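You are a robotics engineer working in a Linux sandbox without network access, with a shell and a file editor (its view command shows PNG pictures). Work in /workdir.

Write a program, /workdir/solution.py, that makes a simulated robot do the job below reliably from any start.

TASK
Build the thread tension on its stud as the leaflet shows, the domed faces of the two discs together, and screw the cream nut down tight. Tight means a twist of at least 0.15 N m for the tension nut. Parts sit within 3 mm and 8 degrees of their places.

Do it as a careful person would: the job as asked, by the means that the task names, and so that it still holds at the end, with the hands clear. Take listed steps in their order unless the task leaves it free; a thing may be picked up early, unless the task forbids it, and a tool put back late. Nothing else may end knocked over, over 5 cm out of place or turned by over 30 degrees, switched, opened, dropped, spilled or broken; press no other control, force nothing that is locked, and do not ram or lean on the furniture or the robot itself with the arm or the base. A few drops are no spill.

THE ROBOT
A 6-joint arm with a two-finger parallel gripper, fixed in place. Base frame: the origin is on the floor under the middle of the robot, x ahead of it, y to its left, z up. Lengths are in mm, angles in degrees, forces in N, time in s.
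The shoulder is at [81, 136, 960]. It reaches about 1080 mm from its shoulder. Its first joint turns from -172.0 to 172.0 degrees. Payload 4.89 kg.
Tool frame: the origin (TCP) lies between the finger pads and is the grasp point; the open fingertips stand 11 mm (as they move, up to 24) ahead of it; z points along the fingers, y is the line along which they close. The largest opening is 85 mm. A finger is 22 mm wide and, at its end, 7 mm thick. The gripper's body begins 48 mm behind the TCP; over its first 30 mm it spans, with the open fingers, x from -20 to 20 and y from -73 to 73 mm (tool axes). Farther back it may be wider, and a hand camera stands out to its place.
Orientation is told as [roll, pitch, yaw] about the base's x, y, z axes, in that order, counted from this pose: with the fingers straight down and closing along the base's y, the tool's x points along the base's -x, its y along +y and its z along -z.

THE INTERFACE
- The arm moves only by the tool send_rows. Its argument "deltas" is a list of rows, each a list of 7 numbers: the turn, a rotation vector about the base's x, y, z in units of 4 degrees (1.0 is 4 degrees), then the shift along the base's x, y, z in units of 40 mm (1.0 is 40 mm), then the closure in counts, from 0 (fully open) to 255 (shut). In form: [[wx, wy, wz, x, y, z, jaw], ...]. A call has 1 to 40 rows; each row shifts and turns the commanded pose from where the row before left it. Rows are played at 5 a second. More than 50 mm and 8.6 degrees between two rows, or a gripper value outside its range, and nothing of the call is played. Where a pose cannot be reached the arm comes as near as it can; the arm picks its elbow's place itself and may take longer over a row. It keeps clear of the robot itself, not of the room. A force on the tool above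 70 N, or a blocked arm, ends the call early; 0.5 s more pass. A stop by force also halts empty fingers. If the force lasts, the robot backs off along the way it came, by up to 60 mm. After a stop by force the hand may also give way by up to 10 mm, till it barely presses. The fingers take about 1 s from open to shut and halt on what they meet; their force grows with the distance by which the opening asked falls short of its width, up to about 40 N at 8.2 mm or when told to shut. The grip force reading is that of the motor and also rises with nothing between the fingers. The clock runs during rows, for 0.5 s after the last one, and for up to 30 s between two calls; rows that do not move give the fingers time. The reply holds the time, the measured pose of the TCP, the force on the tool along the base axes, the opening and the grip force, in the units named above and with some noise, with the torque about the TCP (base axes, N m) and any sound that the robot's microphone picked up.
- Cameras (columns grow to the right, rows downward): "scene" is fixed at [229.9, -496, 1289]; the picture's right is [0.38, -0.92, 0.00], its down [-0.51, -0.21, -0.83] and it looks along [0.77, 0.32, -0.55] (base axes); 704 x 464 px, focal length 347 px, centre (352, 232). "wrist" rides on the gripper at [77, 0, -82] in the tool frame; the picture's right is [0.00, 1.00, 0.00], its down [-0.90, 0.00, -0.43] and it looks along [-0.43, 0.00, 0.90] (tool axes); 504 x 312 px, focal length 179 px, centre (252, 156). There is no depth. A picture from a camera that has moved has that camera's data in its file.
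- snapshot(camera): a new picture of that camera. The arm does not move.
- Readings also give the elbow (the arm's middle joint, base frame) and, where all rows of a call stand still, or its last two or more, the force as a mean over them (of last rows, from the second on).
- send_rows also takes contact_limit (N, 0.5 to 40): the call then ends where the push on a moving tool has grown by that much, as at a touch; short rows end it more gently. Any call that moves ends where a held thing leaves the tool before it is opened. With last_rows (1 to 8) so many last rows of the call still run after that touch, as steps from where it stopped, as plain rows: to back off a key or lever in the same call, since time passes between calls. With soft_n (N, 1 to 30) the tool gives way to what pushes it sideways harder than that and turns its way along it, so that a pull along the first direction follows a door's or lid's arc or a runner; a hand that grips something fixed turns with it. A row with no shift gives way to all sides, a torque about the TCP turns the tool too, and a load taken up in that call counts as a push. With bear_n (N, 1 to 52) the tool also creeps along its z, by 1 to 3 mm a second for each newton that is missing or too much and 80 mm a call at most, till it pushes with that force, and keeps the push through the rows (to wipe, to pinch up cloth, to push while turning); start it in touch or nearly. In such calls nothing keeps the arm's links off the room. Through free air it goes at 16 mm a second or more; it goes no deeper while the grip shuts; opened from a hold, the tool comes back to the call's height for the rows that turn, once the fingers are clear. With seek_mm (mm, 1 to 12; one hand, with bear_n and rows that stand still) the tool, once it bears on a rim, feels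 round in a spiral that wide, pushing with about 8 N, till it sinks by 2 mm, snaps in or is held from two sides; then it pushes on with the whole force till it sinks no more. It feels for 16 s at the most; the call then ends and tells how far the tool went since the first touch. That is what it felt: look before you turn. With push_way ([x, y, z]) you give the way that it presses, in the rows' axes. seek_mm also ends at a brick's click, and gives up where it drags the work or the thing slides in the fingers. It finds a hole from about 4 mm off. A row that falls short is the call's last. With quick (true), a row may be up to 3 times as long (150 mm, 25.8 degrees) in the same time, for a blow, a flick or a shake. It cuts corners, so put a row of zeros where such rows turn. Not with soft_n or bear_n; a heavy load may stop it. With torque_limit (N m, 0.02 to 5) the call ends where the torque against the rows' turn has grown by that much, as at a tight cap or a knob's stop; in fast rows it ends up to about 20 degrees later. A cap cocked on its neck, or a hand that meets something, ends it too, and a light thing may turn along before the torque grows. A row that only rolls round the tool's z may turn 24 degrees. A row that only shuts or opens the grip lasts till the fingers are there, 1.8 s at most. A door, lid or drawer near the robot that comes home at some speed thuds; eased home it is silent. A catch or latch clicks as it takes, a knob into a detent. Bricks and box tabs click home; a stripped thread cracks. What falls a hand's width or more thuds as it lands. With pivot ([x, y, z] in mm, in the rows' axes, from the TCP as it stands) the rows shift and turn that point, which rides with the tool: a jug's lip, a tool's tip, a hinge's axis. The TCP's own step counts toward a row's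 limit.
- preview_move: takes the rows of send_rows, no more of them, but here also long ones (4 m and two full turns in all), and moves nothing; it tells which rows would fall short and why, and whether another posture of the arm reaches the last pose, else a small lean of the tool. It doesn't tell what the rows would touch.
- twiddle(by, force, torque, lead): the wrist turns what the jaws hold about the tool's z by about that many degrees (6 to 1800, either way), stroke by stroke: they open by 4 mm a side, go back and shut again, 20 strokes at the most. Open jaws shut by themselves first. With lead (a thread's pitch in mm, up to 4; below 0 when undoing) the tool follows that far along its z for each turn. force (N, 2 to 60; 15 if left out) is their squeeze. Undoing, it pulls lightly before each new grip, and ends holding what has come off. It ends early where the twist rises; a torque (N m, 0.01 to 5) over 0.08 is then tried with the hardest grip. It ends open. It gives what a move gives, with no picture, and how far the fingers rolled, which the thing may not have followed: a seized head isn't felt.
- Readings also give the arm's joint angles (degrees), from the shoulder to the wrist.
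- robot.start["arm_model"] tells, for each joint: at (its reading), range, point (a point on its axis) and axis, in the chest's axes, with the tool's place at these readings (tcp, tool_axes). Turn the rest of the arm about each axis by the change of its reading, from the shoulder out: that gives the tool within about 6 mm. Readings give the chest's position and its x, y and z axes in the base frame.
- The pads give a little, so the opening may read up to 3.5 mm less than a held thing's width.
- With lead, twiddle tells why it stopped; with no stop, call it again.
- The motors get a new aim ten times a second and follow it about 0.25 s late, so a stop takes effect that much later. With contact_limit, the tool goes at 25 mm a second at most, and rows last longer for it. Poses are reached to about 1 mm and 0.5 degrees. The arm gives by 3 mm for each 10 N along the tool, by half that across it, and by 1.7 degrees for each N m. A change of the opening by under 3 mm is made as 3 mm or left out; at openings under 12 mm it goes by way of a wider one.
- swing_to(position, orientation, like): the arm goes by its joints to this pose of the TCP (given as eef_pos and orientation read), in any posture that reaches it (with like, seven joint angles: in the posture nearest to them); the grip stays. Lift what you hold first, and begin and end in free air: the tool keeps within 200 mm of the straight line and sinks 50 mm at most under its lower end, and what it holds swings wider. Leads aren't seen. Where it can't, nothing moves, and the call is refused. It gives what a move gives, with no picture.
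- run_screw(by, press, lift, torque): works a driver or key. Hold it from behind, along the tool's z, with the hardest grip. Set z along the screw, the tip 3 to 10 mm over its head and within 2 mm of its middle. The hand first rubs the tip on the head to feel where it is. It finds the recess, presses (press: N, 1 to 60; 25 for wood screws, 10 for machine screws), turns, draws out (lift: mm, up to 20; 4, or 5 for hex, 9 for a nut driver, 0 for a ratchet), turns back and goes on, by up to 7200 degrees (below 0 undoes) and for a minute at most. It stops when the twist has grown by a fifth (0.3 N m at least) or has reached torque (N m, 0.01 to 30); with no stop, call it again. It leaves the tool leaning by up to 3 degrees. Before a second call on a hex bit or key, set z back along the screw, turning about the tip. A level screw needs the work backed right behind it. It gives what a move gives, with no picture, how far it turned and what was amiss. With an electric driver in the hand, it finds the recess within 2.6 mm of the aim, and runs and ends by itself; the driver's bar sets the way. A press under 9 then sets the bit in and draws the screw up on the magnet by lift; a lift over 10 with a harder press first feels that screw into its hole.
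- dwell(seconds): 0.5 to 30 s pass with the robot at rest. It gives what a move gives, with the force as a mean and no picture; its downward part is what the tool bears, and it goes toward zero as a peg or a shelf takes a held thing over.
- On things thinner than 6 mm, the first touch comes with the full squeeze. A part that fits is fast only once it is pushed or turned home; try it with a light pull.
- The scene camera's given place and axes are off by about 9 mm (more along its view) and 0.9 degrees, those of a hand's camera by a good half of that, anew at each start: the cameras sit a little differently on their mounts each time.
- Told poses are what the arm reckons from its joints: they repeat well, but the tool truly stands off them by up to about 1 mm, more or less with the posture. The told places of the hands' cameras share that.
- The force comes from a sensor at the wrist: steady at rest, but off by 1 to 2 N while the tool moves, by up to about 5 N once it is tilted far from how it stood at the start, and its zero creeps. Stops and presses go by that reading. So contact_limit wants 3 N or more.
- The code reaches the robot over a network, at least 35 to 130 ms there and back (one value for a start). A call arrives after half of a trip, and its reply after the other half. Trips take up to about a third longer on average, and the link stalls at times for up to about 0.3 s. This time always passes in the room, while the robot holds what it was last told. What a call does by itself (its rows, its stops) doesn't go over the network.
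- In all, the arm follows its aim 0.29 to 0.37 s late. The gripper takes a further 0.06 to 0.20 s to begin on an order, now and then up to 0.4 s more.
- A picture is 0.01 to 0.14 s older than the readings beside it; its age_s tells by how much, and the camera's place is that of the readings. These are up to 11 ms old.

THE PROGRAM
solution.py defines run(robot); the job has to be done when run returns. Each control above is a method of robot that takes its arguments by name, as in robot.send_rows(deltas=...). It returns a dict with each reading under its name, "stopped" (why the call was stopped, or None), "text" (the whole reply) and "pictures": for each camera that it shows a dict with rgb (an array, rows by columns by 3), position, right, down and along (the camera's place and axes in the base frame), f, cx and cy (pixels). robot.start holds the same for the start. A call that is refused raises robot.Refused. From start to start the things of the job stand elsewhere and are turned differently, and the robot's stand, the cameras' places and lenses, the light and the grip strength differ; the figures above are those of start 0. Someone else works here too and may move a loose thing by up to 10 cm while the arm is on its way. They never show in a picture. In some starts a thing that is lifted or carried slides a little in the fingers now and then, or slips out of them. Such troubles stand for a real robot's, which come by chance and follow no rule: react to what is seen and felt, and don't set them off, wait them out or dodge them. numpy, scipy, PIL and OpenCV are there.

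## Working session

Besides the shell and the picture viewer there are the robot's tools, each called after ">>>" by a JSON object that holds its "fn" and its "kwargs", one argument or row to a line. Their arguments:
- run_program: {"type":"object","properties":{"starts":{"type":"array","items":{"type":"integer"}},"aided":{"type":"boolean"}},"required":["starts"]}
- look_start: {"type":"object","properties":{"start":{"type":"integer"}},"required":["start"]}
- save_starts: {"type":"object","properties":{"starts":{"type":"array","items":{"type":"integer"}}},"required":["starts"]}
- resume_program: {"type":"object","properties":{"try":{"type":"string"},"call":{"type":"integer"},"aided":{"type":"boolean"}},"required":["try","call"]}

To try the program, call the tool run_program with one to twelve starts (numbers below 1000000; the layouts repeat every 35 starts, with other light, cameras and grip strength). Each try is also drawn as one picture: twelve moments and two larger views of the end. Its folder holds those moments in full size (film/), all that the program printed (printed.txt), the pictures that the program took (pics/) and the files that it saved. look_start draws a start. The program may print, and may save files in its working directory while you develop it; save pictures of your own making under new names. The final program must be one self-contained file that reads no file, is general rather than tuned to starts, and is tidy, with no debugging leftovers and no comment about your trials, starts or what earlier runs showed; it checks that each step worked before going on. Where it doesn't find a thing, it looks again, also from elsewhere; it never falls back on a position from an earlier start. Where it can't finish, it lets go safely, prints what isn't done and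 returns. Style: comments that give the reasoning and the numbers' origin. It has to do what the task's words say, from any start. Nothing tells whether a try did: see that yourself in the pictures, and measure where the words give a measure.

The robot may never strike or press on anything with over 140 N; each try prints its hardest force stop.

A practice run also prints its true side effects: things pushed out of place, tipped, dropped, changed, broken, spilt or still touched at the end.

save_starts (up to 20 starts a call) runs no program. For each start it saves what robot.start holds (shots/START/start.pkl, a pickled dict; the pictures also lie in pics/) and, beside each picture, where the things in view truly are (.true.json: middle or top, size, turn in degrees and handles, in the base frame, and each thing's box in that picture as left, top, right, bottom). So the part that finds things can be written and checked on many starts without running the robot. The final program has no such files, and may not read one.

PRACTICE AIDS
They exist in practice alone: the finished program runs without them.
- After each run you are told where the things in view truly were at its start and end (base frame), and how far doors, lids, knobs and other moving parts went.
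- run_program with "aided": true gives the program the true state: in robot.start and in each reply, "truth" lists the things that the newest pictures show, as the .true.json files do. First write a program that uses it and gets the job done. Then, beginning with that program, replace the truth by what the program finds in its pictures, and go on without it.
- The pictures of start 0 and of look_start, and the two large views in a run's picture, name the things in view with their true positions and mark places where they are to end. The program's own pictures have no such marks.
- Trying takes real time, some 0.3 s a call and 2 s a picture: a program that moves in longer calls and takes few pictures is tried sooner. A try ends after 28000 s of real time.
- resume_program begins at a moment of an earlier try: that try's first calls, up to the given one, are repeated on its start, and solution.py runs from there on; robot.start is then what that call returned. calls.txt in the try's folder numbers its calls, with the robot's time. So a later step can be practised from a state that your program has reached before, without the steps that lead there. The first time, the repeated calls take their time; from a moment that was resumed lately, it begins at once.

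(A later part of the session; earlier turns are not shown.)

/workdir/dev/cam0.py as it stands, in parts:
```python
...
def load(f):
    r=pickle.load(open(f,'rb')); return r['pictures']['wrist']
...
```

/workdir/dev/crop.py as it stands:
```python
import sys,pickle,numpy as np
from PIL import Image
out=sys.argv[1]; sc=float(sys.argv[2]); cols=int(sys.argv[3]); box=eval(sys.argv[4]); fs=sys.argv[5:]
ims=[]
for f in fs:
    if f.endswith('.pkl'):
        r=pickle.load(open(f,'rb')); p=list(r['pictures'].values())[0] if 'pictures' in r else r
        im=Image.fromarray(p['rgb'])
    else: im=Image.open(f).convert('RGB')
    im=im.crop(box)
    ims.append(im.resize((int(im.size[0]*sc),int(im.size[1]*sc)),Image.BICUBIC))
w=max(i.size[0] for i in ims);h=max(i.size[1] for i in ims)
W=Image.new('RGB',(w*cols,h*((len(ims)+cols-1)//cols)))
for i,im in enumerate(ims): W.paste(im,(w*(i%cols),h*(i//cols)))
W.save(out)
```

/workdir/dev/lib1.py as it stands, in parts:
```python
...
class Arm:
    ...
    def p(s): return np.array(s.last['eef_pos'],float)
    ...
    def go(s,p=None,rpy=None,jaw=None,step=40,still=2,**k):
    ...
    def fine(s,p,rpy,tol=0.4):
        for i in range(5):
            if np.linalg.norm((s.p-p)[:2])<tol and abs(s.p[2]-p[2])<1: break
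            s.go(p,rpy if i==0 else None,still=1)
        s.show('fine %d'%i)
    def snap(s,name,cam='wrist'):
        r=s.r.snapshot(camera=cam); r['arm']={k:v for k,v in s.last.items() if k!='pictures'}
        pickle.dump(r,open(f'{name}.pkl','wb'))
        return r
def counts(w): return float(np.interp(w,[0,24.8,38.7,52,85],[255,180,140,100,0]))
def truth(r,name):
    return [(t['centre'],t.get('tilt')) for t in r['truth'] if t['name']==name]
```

View /workdir/dev/m1.png

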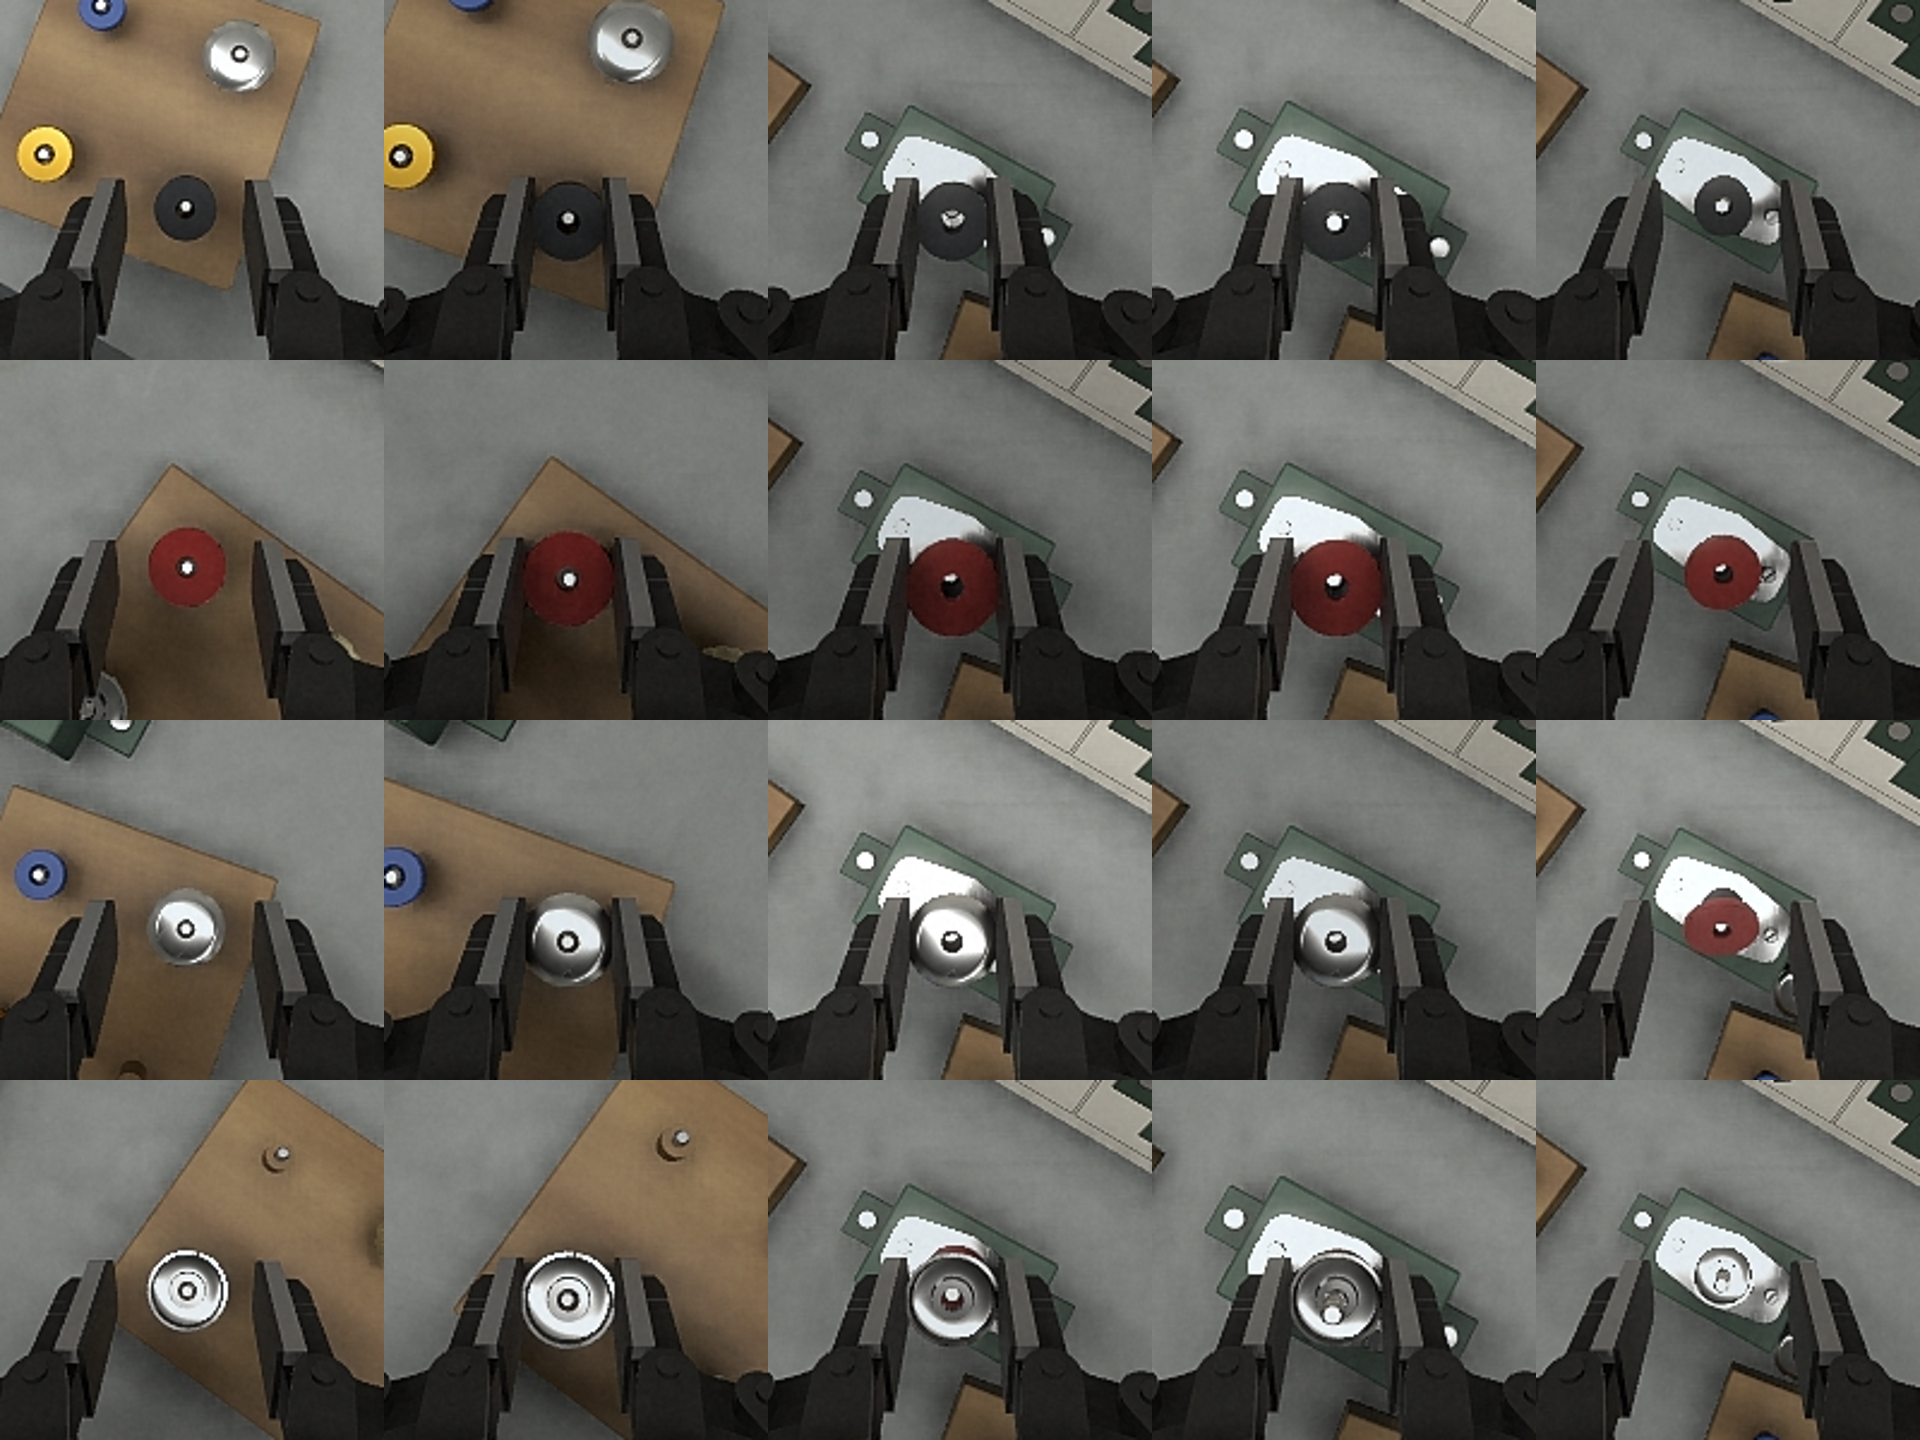

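View /workdir/dev/m2.png

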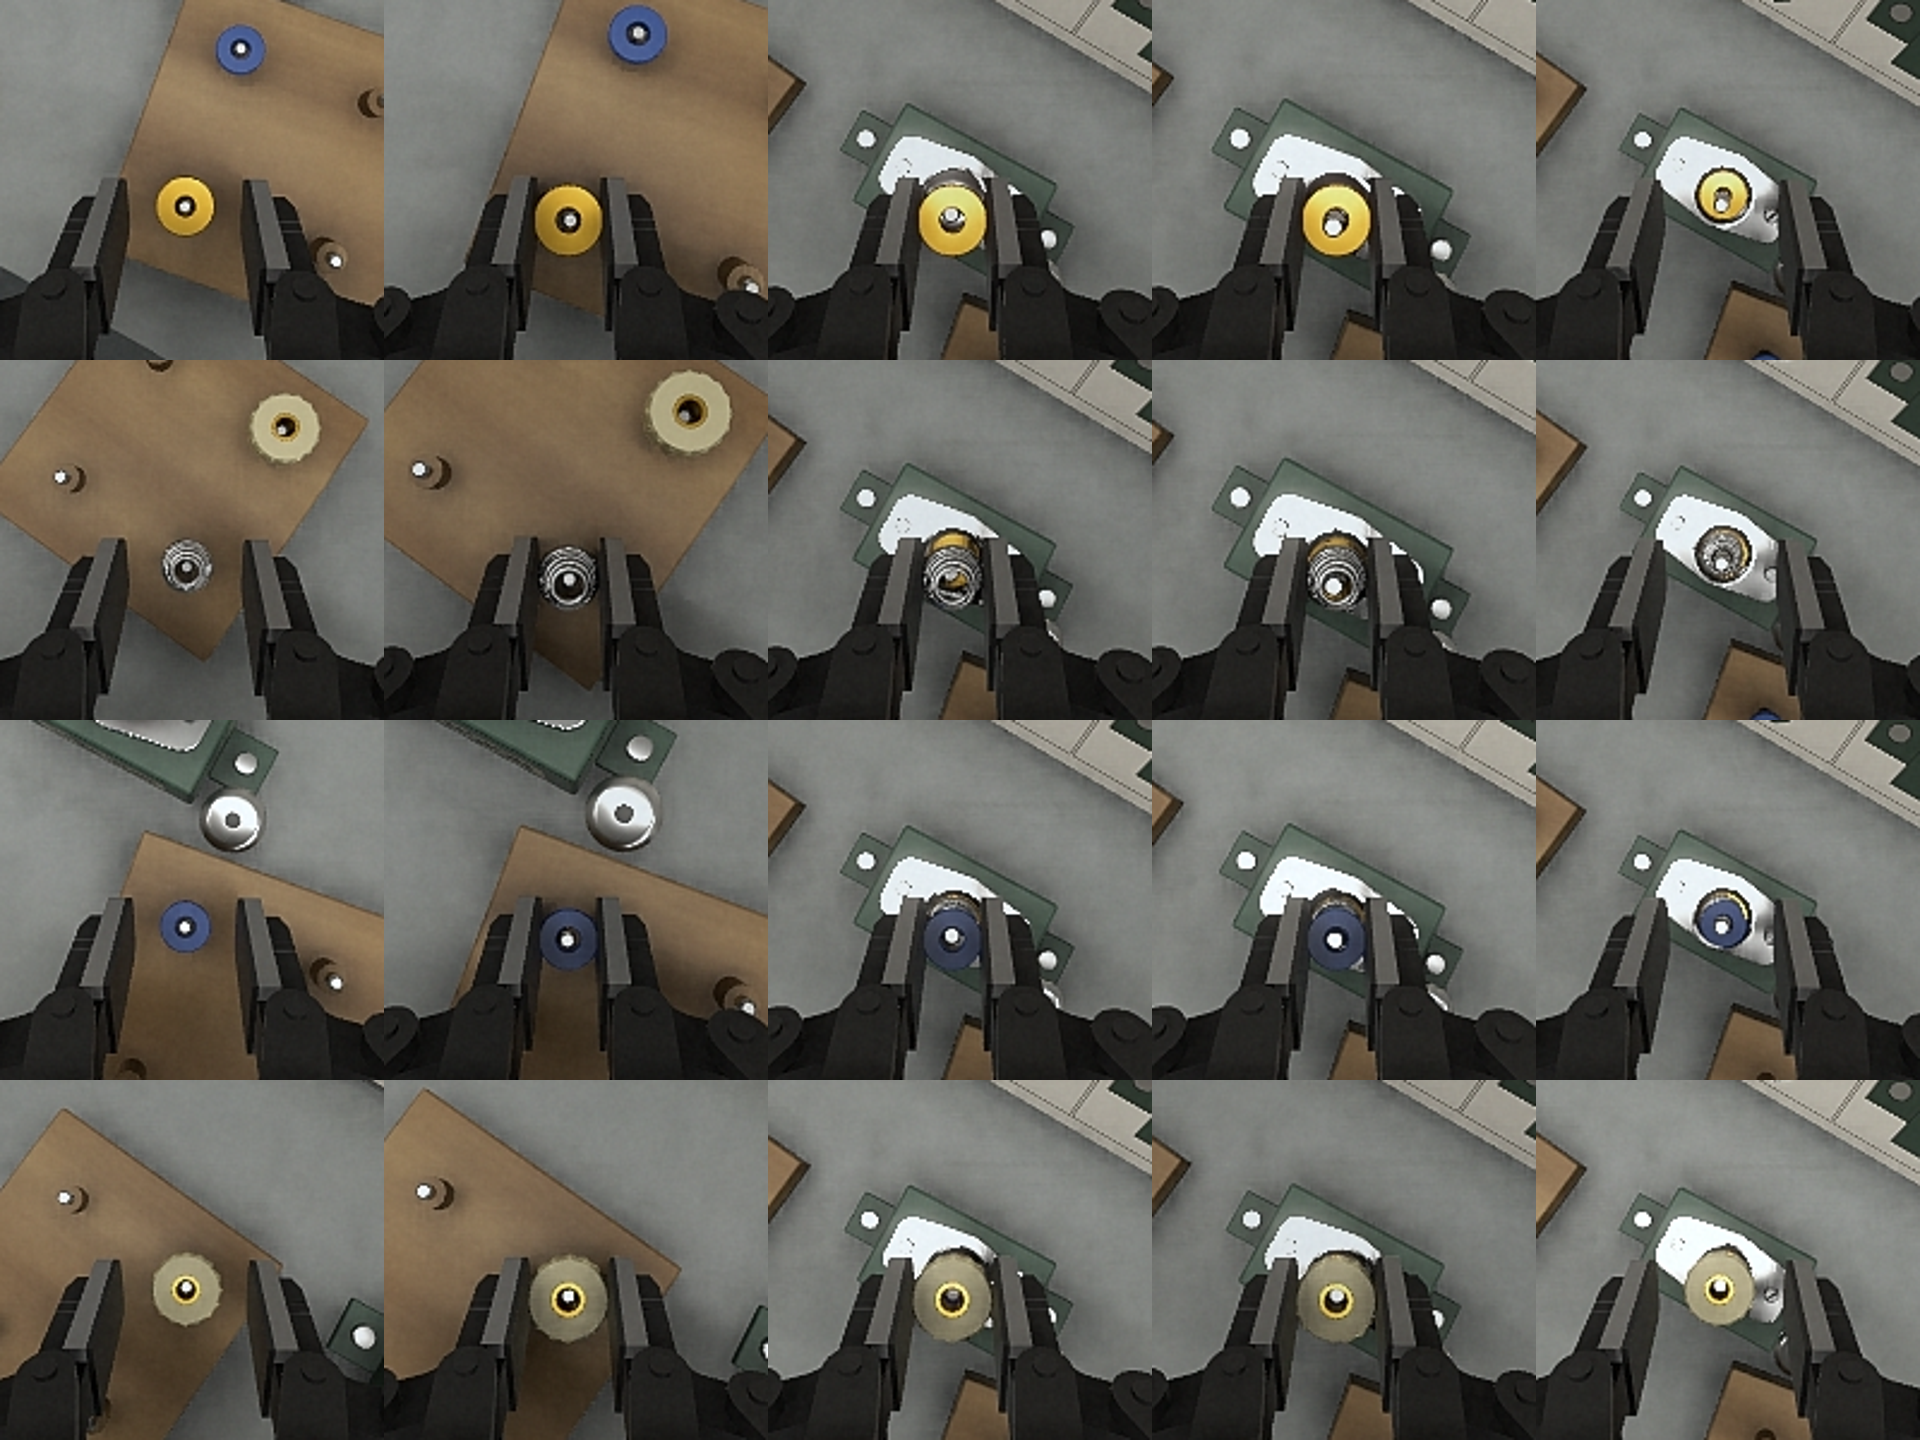

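View /workdir/runs/006_start0/film.png

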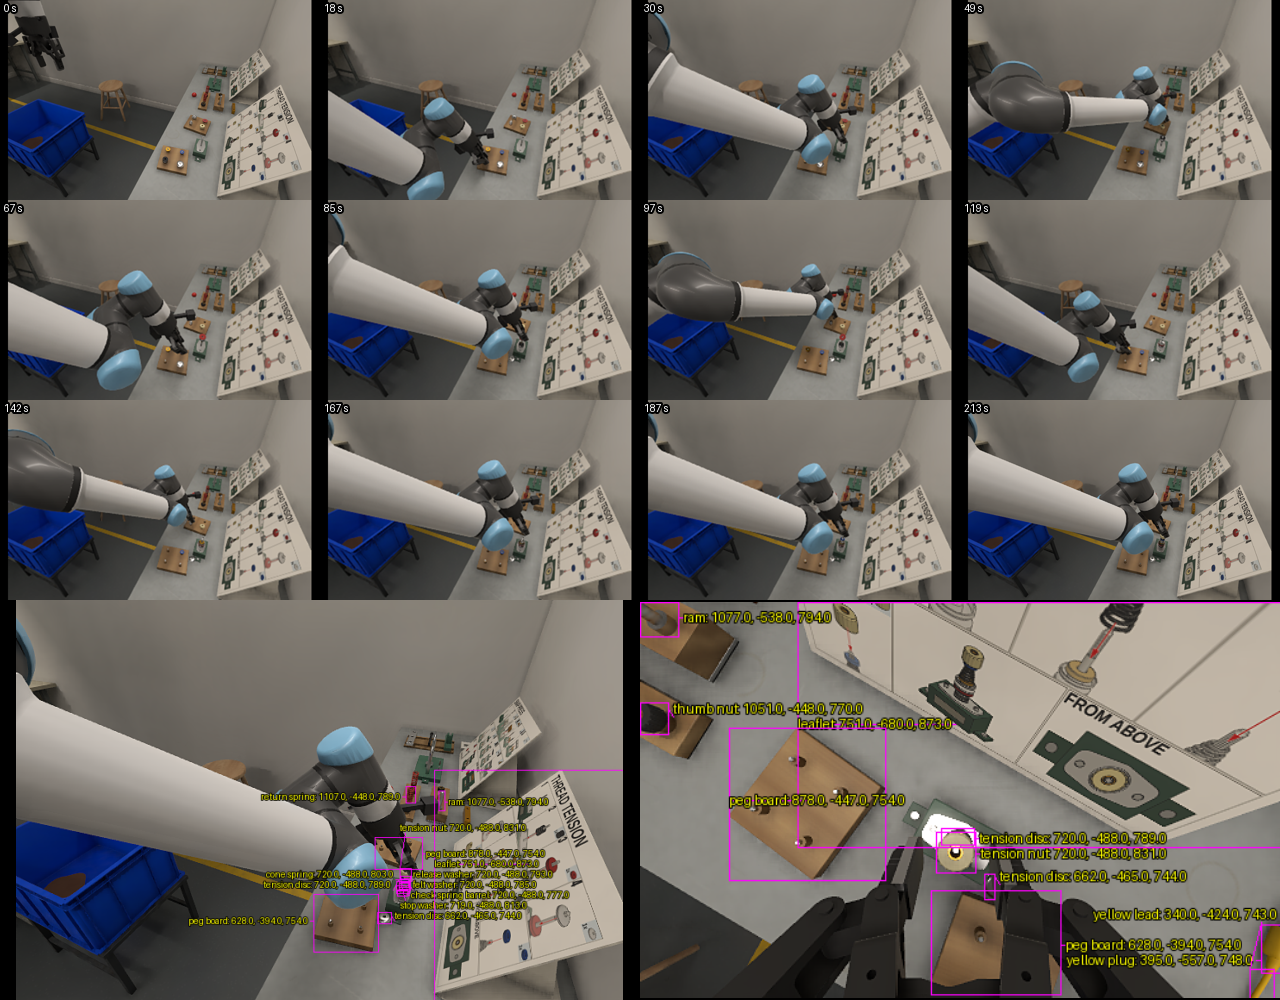

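```bash
cd /workdir; cat dev/lib1.py > solution.py; cat >> solution.py <<'E'
def run(robot):
    a=Arm(robot); a.jaw=counts(40)
    S=np.array([719.6,-488.1,825.5])
    a.go([S[0],S[1],890],[0,0,30]); a.go([S[0],S[1],880],[0,0,-40],still=3); a.snap('n0')
    a.go([S[0],S[1],843],[0,0,-40],step=10,contact_limit=5); a.fine(np.array([S[0],S[1],843]),[0,0,-40]); r=a.snap('n1'); print(truth(r,'tension nut'))
    for i in range(4):
        a.last=robot.twiddle(by=720,force=15,torque=0.2,lead=1.0); print(a.last['text'])
        r=a.snap(f'n{i+2}'); print([(t['name'],t['centre'],t['yaw'],t['tilt']) for t in r['truth'] if abs(t['centre'][0]-720)<10])
E
```

```text
(no output)
```

>>> {"fn": "resume_program", "kwargs": {
  "try": "runs/006_start0",
  "call": 170,
  "aided": true
}}

```text
start 0: the program ran to its end; ended at 395 s after 18 calls; force stops 0; side effects: none; picture: runs/007_start0/film.png
truly, at the start (base frame, mm): check spring barrel middle [595.0, -369.0, 770.0], turned -172.0 degrees; felt washer middle [902.0, -480.0, 766.0], turned 173.0 degrees; tension disc middle [604.0, -428.0, 766.0], turned -172.0 degrees; tension disc middle [910.0, -421.0, 766.0], turned 173.0 degrees; release washer middle [651.0, -360.0, 766.0], turned -172.0 degrees; cone spring middle [854.0, -414.0, 772.0], turned 173.0 degrees; stop washer middle [659.0, -420.0, 766.0], turned -172.0 degrees; tension nut middle [847.0, -474.0, 770.0], turned 173.0 degrees
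truly, at the end (base frame, mm): check spring barrel middle [720.0, -488.0, 777.0], turned -173.0 degrees; felt washer middle [720.0, -488.0, 785.0], turned -155.0 degrees; tension disc middle [662.0, -465.0, 744.0], turned -125.0 degrees; tension disc middle [720.0, -488.0, 789.0], turned 173.0 degrees; release washer middle [720.0, -488.0, 793.0], turned -172.0 degrees; cone spring middle [720.0, -488.0, 803.0], turned 176.0 degrees; stop washer middle [719.0, -488.0, 813.0], turned -168.0 degrees; tension nut middle [720.0, -488.0, 825.0], turned -5.0 degrees; peg board middle [628.0, -394.0, 754.0], turned -172.0 degrees; leaflet middle [751.0, -680.0, 873.0], turned 177.0 degrees; peg board middle [878.0, -447.0, 754.0], turned 173.0 degrees; thumb nut middle [1051.0, -448.0, 770.0], turned 180.0 degrees; return spring middle [1107.0, -448.0, 789.0], turned 180.0 degrees; edge fence middle [1100.0, -623.0, 753.0], turned 180.0 degrees; pin rack middle [1135.0, -538.0, 758.0], turned -180.0 degrees; peg board middle [1135.0, -448.0, 754.0], turned -180.0 degrees
ime: 333.1
eef_pos: [719.5, -487.7, 840.2]
orientation: [0.5, -1.4, -39.6]
force: [-0.1, 0.3, -0.8]
mean force: [-0.11, 0.47, -0.71]
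moment: [-0.03, -0.03, 0.01]
gripper_width: 37.6
grip_force: 0.1
joint angles: [-46.1, 52.4, 0.0, 58.4, 112.1, 89.4, -6.4]
elbow: [298.9, -238.0, 1219.1]
chest position: [-0.1, 0.0, 960.0]
chest axes: [[1.0, 0.0, 0.0], [0.0, 1.0, 0.0], [0.0, 0.0, 1.0]]
fingers rolled: 720.0
strokes: 6
[('check spring barrel', [720.0, -488.0, 777.0], -173.0, 0), ('felt washer', [720.0, -488.0, 785.0], -155.0, 0), ('tension disc', [720.0, -488.0, 789.0], 173.0, 180), ('release washer', [720.0, -488.0, 793.0], -172.0, 0), ('cone spring', [720.0, -488.0, 803.0], 176.0, 0), ('stop washer', [719.0, -488.0, 813.0], -168.0, 0), ('tension nut', [720.0, -488.0, 827.0], 168.0, 0)]
time: 382.2
eef_pos: [719.3, -487.8, 838.7]
orientation: [1.0, -1.9, -40.2]
force: [-0.2, 0.6, -0.7]
mean force: [-0.37, 0.48, -0.62]
moment: [-0.07, -0.03, 0.0]
gripper_width: 37.6
grip_force: 0.1
joint angles: [-46.2, 52.2, 0.0, 59.2, 113.2, 88.9, -6.0]
elbow: [297.1, -237.9, 1220.2]
chest position: [-0.1, 0.0, 960.0]
chest axes: [[1.0, 0.0, 0.0], [0.0, 1.0, 0.0], [0.0, 0.0, 1.0]]
fingers rolled: 521.0
strokes: 6
stopped: the twist at the wrist rose to the torque asked for
[('check spring barrel', [720.0, -488.0, 777.0], -173.0, 0), ('felt washer', [720.0, -488.0, 785.0], -155.0, 0), ('tension disc', [720.0, -488.0, 789.0], 173.0, 180), ('release washer', [720.0, -488.0, 793.0], -172.0, 0), ('cone spring', [720.0, -488.0, 803.0], 176.0, 0), ('stop washer', [719.0, -488.0, 813.0], -168.0, 0), ('tension nut', [720.0, -488.0, 825.0], -6.0, 0)]
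time: 395.0
eef_pos: [719.4, -487.9, 838.7]
orientation: [0.9, -2.0, -48.7]
force: [0.0, 0.6, -0.6]
mean force: [-0.15, 0.59, -0.63]
moment: [-0.1, -0.01, 0.0]
gripper_width: 36.8
grip_force: 0.1
joint angles: [-46.1, 52.2, 0.0, 59.3, 113.5, 89.2, 2.5]
elbow: [297.9, -237.1, 1221.1]
chest position: [-0.1, 0.0, 960.0]
chest axes: [[1.0, 0.0, 0.0], [0.0, 1.0, 0.0], [0.0, 0.0, 1.0]]
fingers rolled: 0.0
strokes: 2
stopped: the twist at the wrist rose to the torque asked for
[('check spring barrel', [720.0, -488.0, 777.0], -173.0, 0), ('felt washer', [720.0, -488.0, 785.0], -155.0, 0), ('tension disc', [720.0, -488.0, 789.0], 173.0, 180), ('release washer', [720.0, -488.0, 793.0], -172.0, 0), ('cone spring', [720.0, -488.0, 803.0], 176.0, 0), ('stop washer', [719.0, -488.0, 813.0], -168.0, 0), ('tension nut', [720.0, -488.0, 825.0], -5.0, 0)]
```

```bash
cd /workdir; grep -v -e '^chest' -e '^elbow' runs/007_start0/printed.txt | head -32 | cut -c1-600; d=runs/007_start0; python3 dev/crop.py dev/m1.png 3 3 "(152,70,352,260)" $d/n{0,1,2,3,4,5}.pkl
```

```text
 > fine 4 227.7 [719.2, -488.2, 843.0] [0.0, 0.1, -40.0] F [0.1, 0.4, -0.4] w 38.7 0.1  
[([720.0, -488.0, 831.0], 0)]
time: 280.4
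eef_pos: [719.2, -487.8, 841.6]
orientation: [0.0, -1.1, -40.0]
force: [0.1, 0.4, -0.4]
mean force: [0.0, 0.48, -0.18]
moment: [-0.06, 0.02, -0.01]
gripper_width: 37.6
grip_force: 0.0
joint angles: [-45.9, 52.5, 0.0, 57.9, 111.5, 89.9, -5.9]
fingers rolled: 720.0
strokes: 6
[('check spring barrel', [720.0, -488.0, 777.0], -173.0, 0), ('felt washer', [720.0, -488.0, 785.0], -155.0, 0), ('tension disc', [720.0, -488.0, 789.0], 173.0, 180), ('release washer', [720.0, -488.0, 793.0], -172.0, 0), ('cone spring', [720.0, -488.0, 803.0], 176.0, 0), ('stop washer', [719.0, -488.0, 813.0], -168.0, 0), ('tension nut', [720.0, -488.0, 829.0], 169.0, 0)]
time: 333.1
eef_pos: [719.5, -487.7, 840.2]
orientation: [0.5, -1.4, -39.6]
force: [-0.1, 0.3, -0.8]
mean force: [-0.11, 0.47, -0.71]
moment: [-0.03, -0.03, 0.01]
gripper_width: 37.6
grip_force: 0.1
joint angles: [-46.1, 52.4, 0.0, 58.4, 112.1, 89.4, -6.4]
fingers rolled: 720.0
strokes: 6
[('check spring barrel', [720.0, -488.0, 777.0], -173.0, 0), ('felt washer', [720.0, -488.0, 785.0], -155.0, 0), ('tension disc', [720.0, -488.0, 789.0], 173.0, 180), ('release washer', [720.0, -488.0, 793.0], -172.0, 0), ('cone spring', [720.0, -488.0, 803.0], 176.0, 0), ('stop washer', [719.0, -488.0, 813.0], -168.0, 0), ('tension nut', [720.0, -488.0, 827.0], 168.0, 0)]
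time: 382.2
eef_pos: [719.3, -487.8, 838.7]
orientation: [1.0, -1.9, -40.2]
force: [-0.2, 0.6, -0.7]
mean force: [-0.37, 0.48, -0.62]
moment: [-0.07, -0.03, 0.0]
```

View /workdir/dev/m1.png

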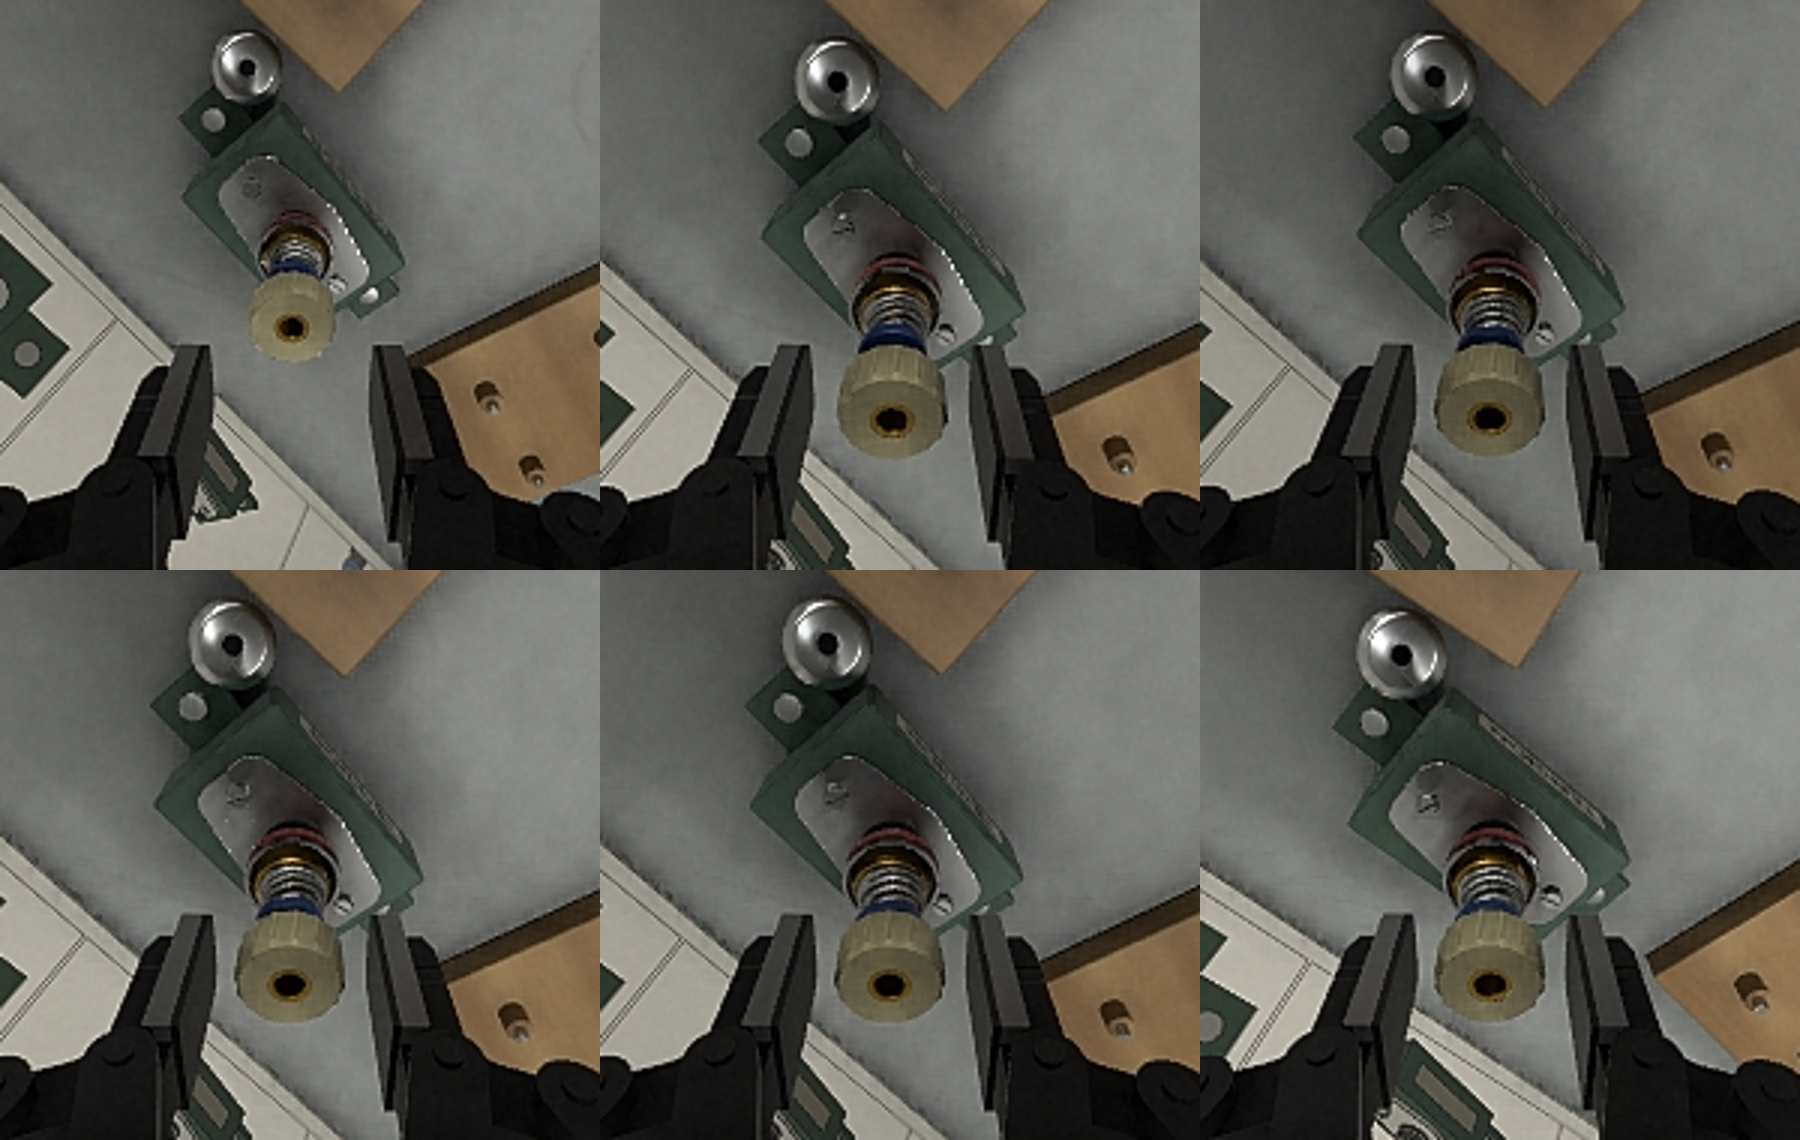

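```bash
cd /workdir; grep -n -E ' (25\.[0-9]|81\.[0-9]|130\.[0-9]|101\.[0-9]|207\.[0-9]|158\.[0-9]) s' runs/006_start0/calls.txt; cat dev/lib1.py > solution.py; cat >> solution.py <<'E'
def run(robot):
    a=Arm(robot); a.jaw=counts(a.last['gripper_width']-5.5)
    ori=[0,30,118]
    P0=a.p.copy(); P0[:2]=[715.9,-481.5]; P0[2]-=3
    for d in ([1,0],[0,1]):
      for o in (-2.5,-2,-1.5,-1,-.5,0,.5,1,1.5,2,2.5):
        P=P0+[d[0]*o,d[1]*o,0]
        a.go(P,ori,still=1)
        for i in range(4):
            if np.linalg.norm((a.p-P)[:2])<.3: break
            a.go(P,still=1)
        q=a.p
        a.go(a.p-[0,0,30],step=2,contact_limit=4,still=0)
        print(d,o,(q-P0).round(1),(a.p-P0).round(1),a.last['force'],a.last['orientation'],a.last['gripper_width'],bool(a.last['stopped']))
        a.go(np.r_[a.p[:2],P0[2]],step=5,still=0)
      a.snap('e%d'%d[0])
E
```

```text
16:16 25.1 s send_rows
17:17 25.1 s snapshot
63:63 81.9 s send_rows
80:80 101.7 s send_rows
81:81 101.8 s snapshot
102:102 130.6 s send_rows
103:103 130.7 s snapshot
124:124 158.2 s send_rows
125:125 158.2 s snapshot
164:164 207.7 s send_rows
165:165 207.8 s snapshot
```

>>> {"fn": "resume_program", "kwargs": {
  "try": "runs/006_start0",
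  "call": 16,
  "aided": true
}}

```text
start 0: the program ran to its end; ended at 202 s after 144 calls; force stops 0; side effects: tension barrel is still touched; picture: runs/008_start0/film.png
truly, at the start (base frame, mm): check spring barrel middle [595.0, -369.0, 770.0], turned -172.0 degrees; felt washer middle [902.0, -480.0, 766.0], turned 173.0 degrees; tension disc middle [604.0, -428.0, 766.0], turned -172.0 degrees; tension disc middle [910.0, -421.0, 766.0], turned 173.0 degrees; release washer middle [651.0, -360.0, 766.0], turned -172.0 degrees; cone spring middle [854.0, -414.0, 772.0], turned 173.0 degrees; stop washer middle [659.0, -420.0, 766.0], turned -172.0 degrees; tension nut middle [847.0, -474.0, 770.0], turned 173.0 degrees
truly, at the end (base frame, mm): check spring barrel middle [719.0, -485.0, 833.0], turned -170.0 degrees; felt washer middle [902.0, -480.0, 766.0], turned 173.0 degrees; tension disc middle [604.0, -428.0, 766.0], turned -172.0 degrees; tension disc middle [910.0, -421.0, 766.0], turned 173.0 degrees; cone spring middle [854.0, -414.0, 772.0], turned 173.0 degrees; stop washer middle [659.0, -420.0, 766.0], turned -172.0 degrees; tension nut middle [847.0, -474.0, 770.0], turned 173.0 degrees; peg board middle [627.0, -394.0, 754.0], turned -172.0 degrees; peg board middle [878.0, -447.0, 754.0], turned 173.0 degrees; leaflet middle [751.0, -680.0, 873.0], turned 177.0 degrees; thumb nut middle [1051.0, -448.0, 770.0], turned 180.0 degrees; ram middle [1077.0, -538.0, 794.0], turned -180.0 degrees; return spring middle [1107.0, -448.0, 789.0], turned 180.0 degrees; edge fence middle [1100.0, -623.0, 753.0], turned 180.0 degrees; peg board middle [1135.0, -448.0, 754.0], turned -180.0 degrees; pin rack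 middle [1135.0, -538.0, 758.0], turned -180.0 degrees
[1, 0] -2.5 [-2.6  0.1 -0.4] [-2.5  0.3 -2.8] [-1.6, 0.2, 0.4] [0.2, 29.8, 117.9] 20.8 True
[1, 0] -2 [-1.5  0.8  0.1] [-1.9  0.9 -2.7] [-1.2, 0.1, 0.4] [0.3, 30.2, 118.4] 20.8 True
[1, 0] -1.5 [-1.4  0.   0.7] [-1.5  0.  -2.8] [-1.4, 0.3, 0.3] [-0.5, 30.2, 117.5] 20.8 True
[1, 0] -1 [-0.4  0.3 -0.4] [  0.   -0.3 -11.4] [-1.0, -0.1, -0.4] [0.1, 29.7, 118.3] 20.8 True
[1, 0] -0.5 [-0.4  0.7 -0.1] [-1.1  0.7 -3. ] [-1.3, 0.6, 0.2] [0.2, 30.2, 117.8] 20.8 True
[1, 0] 0 [-0.2 -0.4 -0.2] [ -0.2  -0.2 -18.9] [-1.4, -0.1, 0.5] [0.0, 29.9, 118.3] 20.8 True
[1, 0] 0.5 [ 0.  -0.1  0.4] [  0.    0.1 -18.9] [-1.5, 0.3, 0.4] [0.0, 29.9, 117.8] 20.8 True
[1, 0] 1 [ 1.1  0.4 -0.4] [  0.7  -0.1 -30.1] [-1.3, 0.0, -0.4] [0.1, 29.9, 117.8] 20.8 False
[1, 0] 1.5 [ 1.8  0.1 -0.1] [ 1.1  0.3 -1.6] [-1.8, 0.1, -0.4] [0.1, 30.3, 118.3] 20.8 True
[1, 0] 2 [1.3 0.1 0.2] [ 1.  -0.6 -1.5] [-1.5, 0.4, -0.8] [-0.5, 29.9, 118.0] 20.8 True
[1, 0] 2.5 [2.8 0.1 0.1] [ 2.8 -0.1 -0.6] [-1.5, 0.4, 0.2] [0.0, 29.8, 117.8] 20.8 True
[0, 1] -2.5 [ 0.4 -2.   0. ] [ 0.6 -2.  -0.7] [-1.1, 0.5, 0.2] [0.0, 29.8, 117.8] 20.8 True
[0, 1] -2 [ 0.4 -1.6  0.2] [-0.2 -1.7 -0.8] [-1.0, 0.7, -0.2] [0.0, 29.8, 118.3] 20.8 True
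[0, 1] -1.5 [-0.5 -1.6 -0.3] [-0.5 -1.5 -0.7] [-1.4, 0.4, 0.2] [0.1, 30.3, 117.8] 20.8 True
[0, 1] -1 [ 0.2 -0.4 -0.3] [  0.4  -0.2 -17.3] [-1.4, 0.2, -0.3] [0.1, 30.3, 118.3] 20.8 True
[0, 1] -0.5 [-0.4 -0.5  0.1] [ -0.1  -0.4 -16.7] [-1.0, 0.0, 0.2] [0.0, 29.8, 117.7] 20.8 True
[0, 1] 0 [-0.3  0.3  0.2] [  0.5   0.1 -20.9] [-1.1, -0.2, -0.9] [0.0, 29.8, 118.3] 20.8 True
[0, 1] 0.5 [0.6 0.  0.8] [  0.7  -0.1 -29.7] [-1.5, 0.4, -0.5] [0.1, 30.3, 117.8] 20.8 False
[0, 1] 1 [0.2 0.8 0.2] [ 0.1  0.3 -3.8] [-1.1, -0.2, -1.0] [0.0, 29.8, 117.8] 20.8 True
[0, 1] 1.5 [-0.1  1.5 -0.6] [-0.1  1.6 -1. ] [-1.5, 0.1, -0.1] [0.0, 30.0, 118.2] 20.8 True
[0, 1] 2 [-0.4  1.5 -0.7] [-0.3  1.6 -1.1] [-1.2, 0.7, 0.2] [0.0, 30.0, 118.2] 20.8 True
[0, 1] 2.5 [-0.3  3.   0.1] [-0.2  2.9 -1.1] [-1.4, 0.4, -0.1] [0.0, 30.0, 117.7] 20.8 True
```

>>> {"fn": "resume_program", "kwargs": {
  "try": "runs/006_start0",
  "call": 102,
  "aided": true
}}

```text
start 0: the program ran to its end; ended at 342 s after 148 calls; force stops 0; side effects: tension release is still touched; picture: runs/009_start0/film.png
truly, at the start (base frame, mm): check spring barrel middle [595.0, -369.0, 770.0], turned -172.0 degrees; felt washer middle [902.0, -480.0, 766.0], turned 173.0 degrees; tension disc middle [604.0, -428.0, 766.0], turned -172.0 degrees; tension disc middle [910.0, -421.0, 766.0], turned 173.0 degrees; release washer middle [651.0, -360.0, 766.0], turned -172.0 degrees; cone spring middle [854.0, -414.0, 772.0], turned 173.0 degrees; stop washer middle [659.0, -420.0, 766.0], turned -172.0 degrees; tension nut middle [847.0, -474.0, 770.0], turned 173.0 degrees
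truly, at the end (base frame, mm): check spring barrel middle [720.0, -488.0, 777.0], turned -170.0 degrees; tension disc middle [720.0, -488.0, 789.0], turned -175.0 degrees; tension disc middle [720.0, -488.0, 793.0], turned 175.0 degrees; release washer middle [717.0, -480.0, 836.0], turned -154.0 degrees; cone spring middle [857.0, -412.0, 772.0], turned 171.0 degrees; stop washer middle [660.0, -420.0, 766.0], turned -172.0 degrees; tension nut middle [847.0, -472.0, 770.0], turned 171.0 degrees; peg board middle [628.0, -394.0, 754.0], turned -172.0 degrees; peg board middle [879.0, -447.0, 754.0], turned 171.0 degrees; leaflet middle [751.0, -680.0, 873.0], turned 177.0 degrees; thumb nut middle [1051.0, -448.0, 770.0], turned 180.0 degrees; ram middle [1077.0, -538.0, 794.0], turned -180.0 degrees; return spring middle [1107.0, -448.0, 789.0], turned 180.0 degrees; edge fence middle [1100.0, -623.0, 753.0], turned 180.0 degrees; peg board middle [1135.0, -448.0, 754.0], turned -180.0 degrees; pin rack middle [1135.0, -538.0, 758.0], turned -180.0 degrees
[1, 0] -2.5 [-2.6  0.   0.9] [ -3.3  -0.3 -14.9] [-1.4, 0.2, -0.3] [0.0, 30.1, 118.0] 19.5 True
[1, 0] -2 [-3.1  0.5  0.7] [ -3.4   1.  -21.5] [-1.7, 0.4, -0.3] [-0.1, 30.1, 118.0] 19.5 True
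[1, 0] -1.5 [-1.  0.  0.] [ -1.1   0.  -12.5] [-1.4, 0.0, -0.4] [0.3, 29.7, 117.9] 19.5 True
[1, 0] -1 [-1.  -0.1  0.1] [ -1.3   0.8 -17.6] [-2.5, 2.5, -0.5] [0.0, 30.0, 118.1] 19.5 True
[1, 0] -0.5 [0.1 0.2 0.1] [  0.    1.  -17.4] [-2.9, 2.9, -0.5] [0.0, 30.0, 118.1] 19.5 True
[1, 0] 0 [-0.4 -0.3  0.5] [ -0.6   0.4 -17.6] [-1.4, 0.5, -0.3] [0.0, 30.1, 118.1] 19.5 True
[1, 0] 0.5 [ 0.8 -0.4  0. ] [  0.4   0.1 -14.3] [-1.7, 0.5, -0.8] [-0.1, 29.6, 117.5] 19.5 True
[1, 0] 1 [0.3 0.1 1. ] [  0.2   0.4 -16.5] [-1.1, 0.2, -0.4] [0.0, 30.1, 118.1] 19.5 True
[1, 0] 1.5 [ 1.6 -0.1 -0.6] [  1.1   0.2 -14.1] [-1.8, 0.5, -0.6] [0.0, 30.1, 118.1] 19.5 True
[1, 0] 2 [ 1.5 -1.   0.4] [  1.4  -0.7 -13.5] [-1.7, 0.6, -0.2] [0.0, 30.1, 118.1] 19.5 True
[1, 0] 2.5 [2.7 0.8 0.4] [  2.4   1.4 -17.2] [-2.4, 1.5, -0.9] [0.0, 30.1, 118.1] 19.5 True
[0, 1] -2.5 [-0.3 -2.   0. ] [  0.1  -1.1 -13.9] [-1.3, 0.4, -0.3] [-0.1, 29.6, 117.5] 19.5 True
[0, 1] -2 [-0.1 -2.2 -0.1] [ -0.2  -1.6 -11.8] [-1.5, 0.2, -0.6] [0.0, 30.1, 118.1] 19.5 True
[0, 1] -1.5 [ 0.2 -2.2  0.2] [ -0.1  -0.8 -14.3] [-1.5, 0.4, 0.0] [0.0, 30.1, 118.1] 19.5 True
[0, 1] -1 [ 0.1 -1.5  0.7] [ -0.1  -1.  -14.1] [-1.5, 0.5, -0.6] [0.0, 30.1, 118.1] 19.5 True
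[0, 1] -0.5 [ 0.1 -0.9  0.2] [ -0.1  -0.7 -15. ] [-1.1, 0.5, -0.4] [0.0, 30.1, 118.1] 19.5 True
[0, 1] 0 [-0.4  0.4  0.2] [ -0.3   0.6 -21.8] [-1.8, 0.6, 0.1] [-0.1, 29.6, 117.6] 19.5 True
[0, 1] 0.5 [ 0.7  1.1 -0.3] [  0.8   0.9 -22. ] [-1.1, 0.9, 0.4] [0.0, 30.1, 118.1] 19.5 True
[0, 1] 1 [-0.1  0.8  0.2] [  0.1   0.8 -22. ] [-1.3, 0.7, 0.0] [0.0, 30.1, 118.1] 19.5 True
[0, 1] 1.5 [ 0.2  1.7 -0.6] [  0.5   1.5 -21.7] [-1.8, 1.1, 0.2] [0.0, 30.1, 118.1] 19.5 True
[0, 1] 2 [-0.1  2.5 -0.7] [  0.    2.7 -22. ] [-1.5, 0.9, 0.2] [0.5, 29.6, 118.3] 19.5 True
[0, 1] 2.5 [0.6 2.5 0.7] [  0.6   2.9 -22.1] [-1.7, 0.9, 0.3] [0.0, 30.1, 118.1] 19.5 True
```

```bash
cd /workdir; python3 dev/crop.py dev/m1.png 4 4 "(202,150,302,250)" runs/008_start0/e{1,0}.pkl runs/009_start0/e{1,0}.pkl; ls runs/009_start0/pics; python3 - <<'E'
import pickle
for f in ['008_start0/e1','008_start0/e0','009_start0/e1','009_start0/e0']:
    r=pickle.load(open(f'runs/{f}.pkl','rb')); print(r['arm']['eef_pos'],[(t['name'],t['centre'],t['yaw'],t['tilt']) for t in r['truth'] if abs(t['centre'][0]-720)<20 and 'tilt' in t])
E
```

```text
214_wrist.json
214_wrist.png
291_wrist.json
291_wrist.png
[718.7, -481.7, 852.8] [('check spring barrel', [722.0, -488.0, 832.0], -170.0, 3)]
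[715.6, -478.4, 853.2] [('check spring barrel', [719.0, -485.0, 833.0], -170.0, 2)]
[718.7, -481.0, 843.8] [('felt washer', [720.0, -488.0, 785.0], 170.0, 0), ('tension disc', [720.0, -488.0, 789.0], -175.0, 0), ('tension disc', [720.0, -488.0, 793.0], 175.0, 180), ('release washer', [720.0, -483.0, 838.0], -154.0, 81)]
[716.5, -478.3, 842.4] [('felt washer', [720.0, -488.0, 785.0], 170.0, 0), ('tension disc', [720.0, -488.0, 789.0], -175.0, 0), ('tension disc', [720.0, -488.0, 793.0], 175.0, 180), ('release washer', [717.0, -480.0, 836.0], -154.0, 83)]
```

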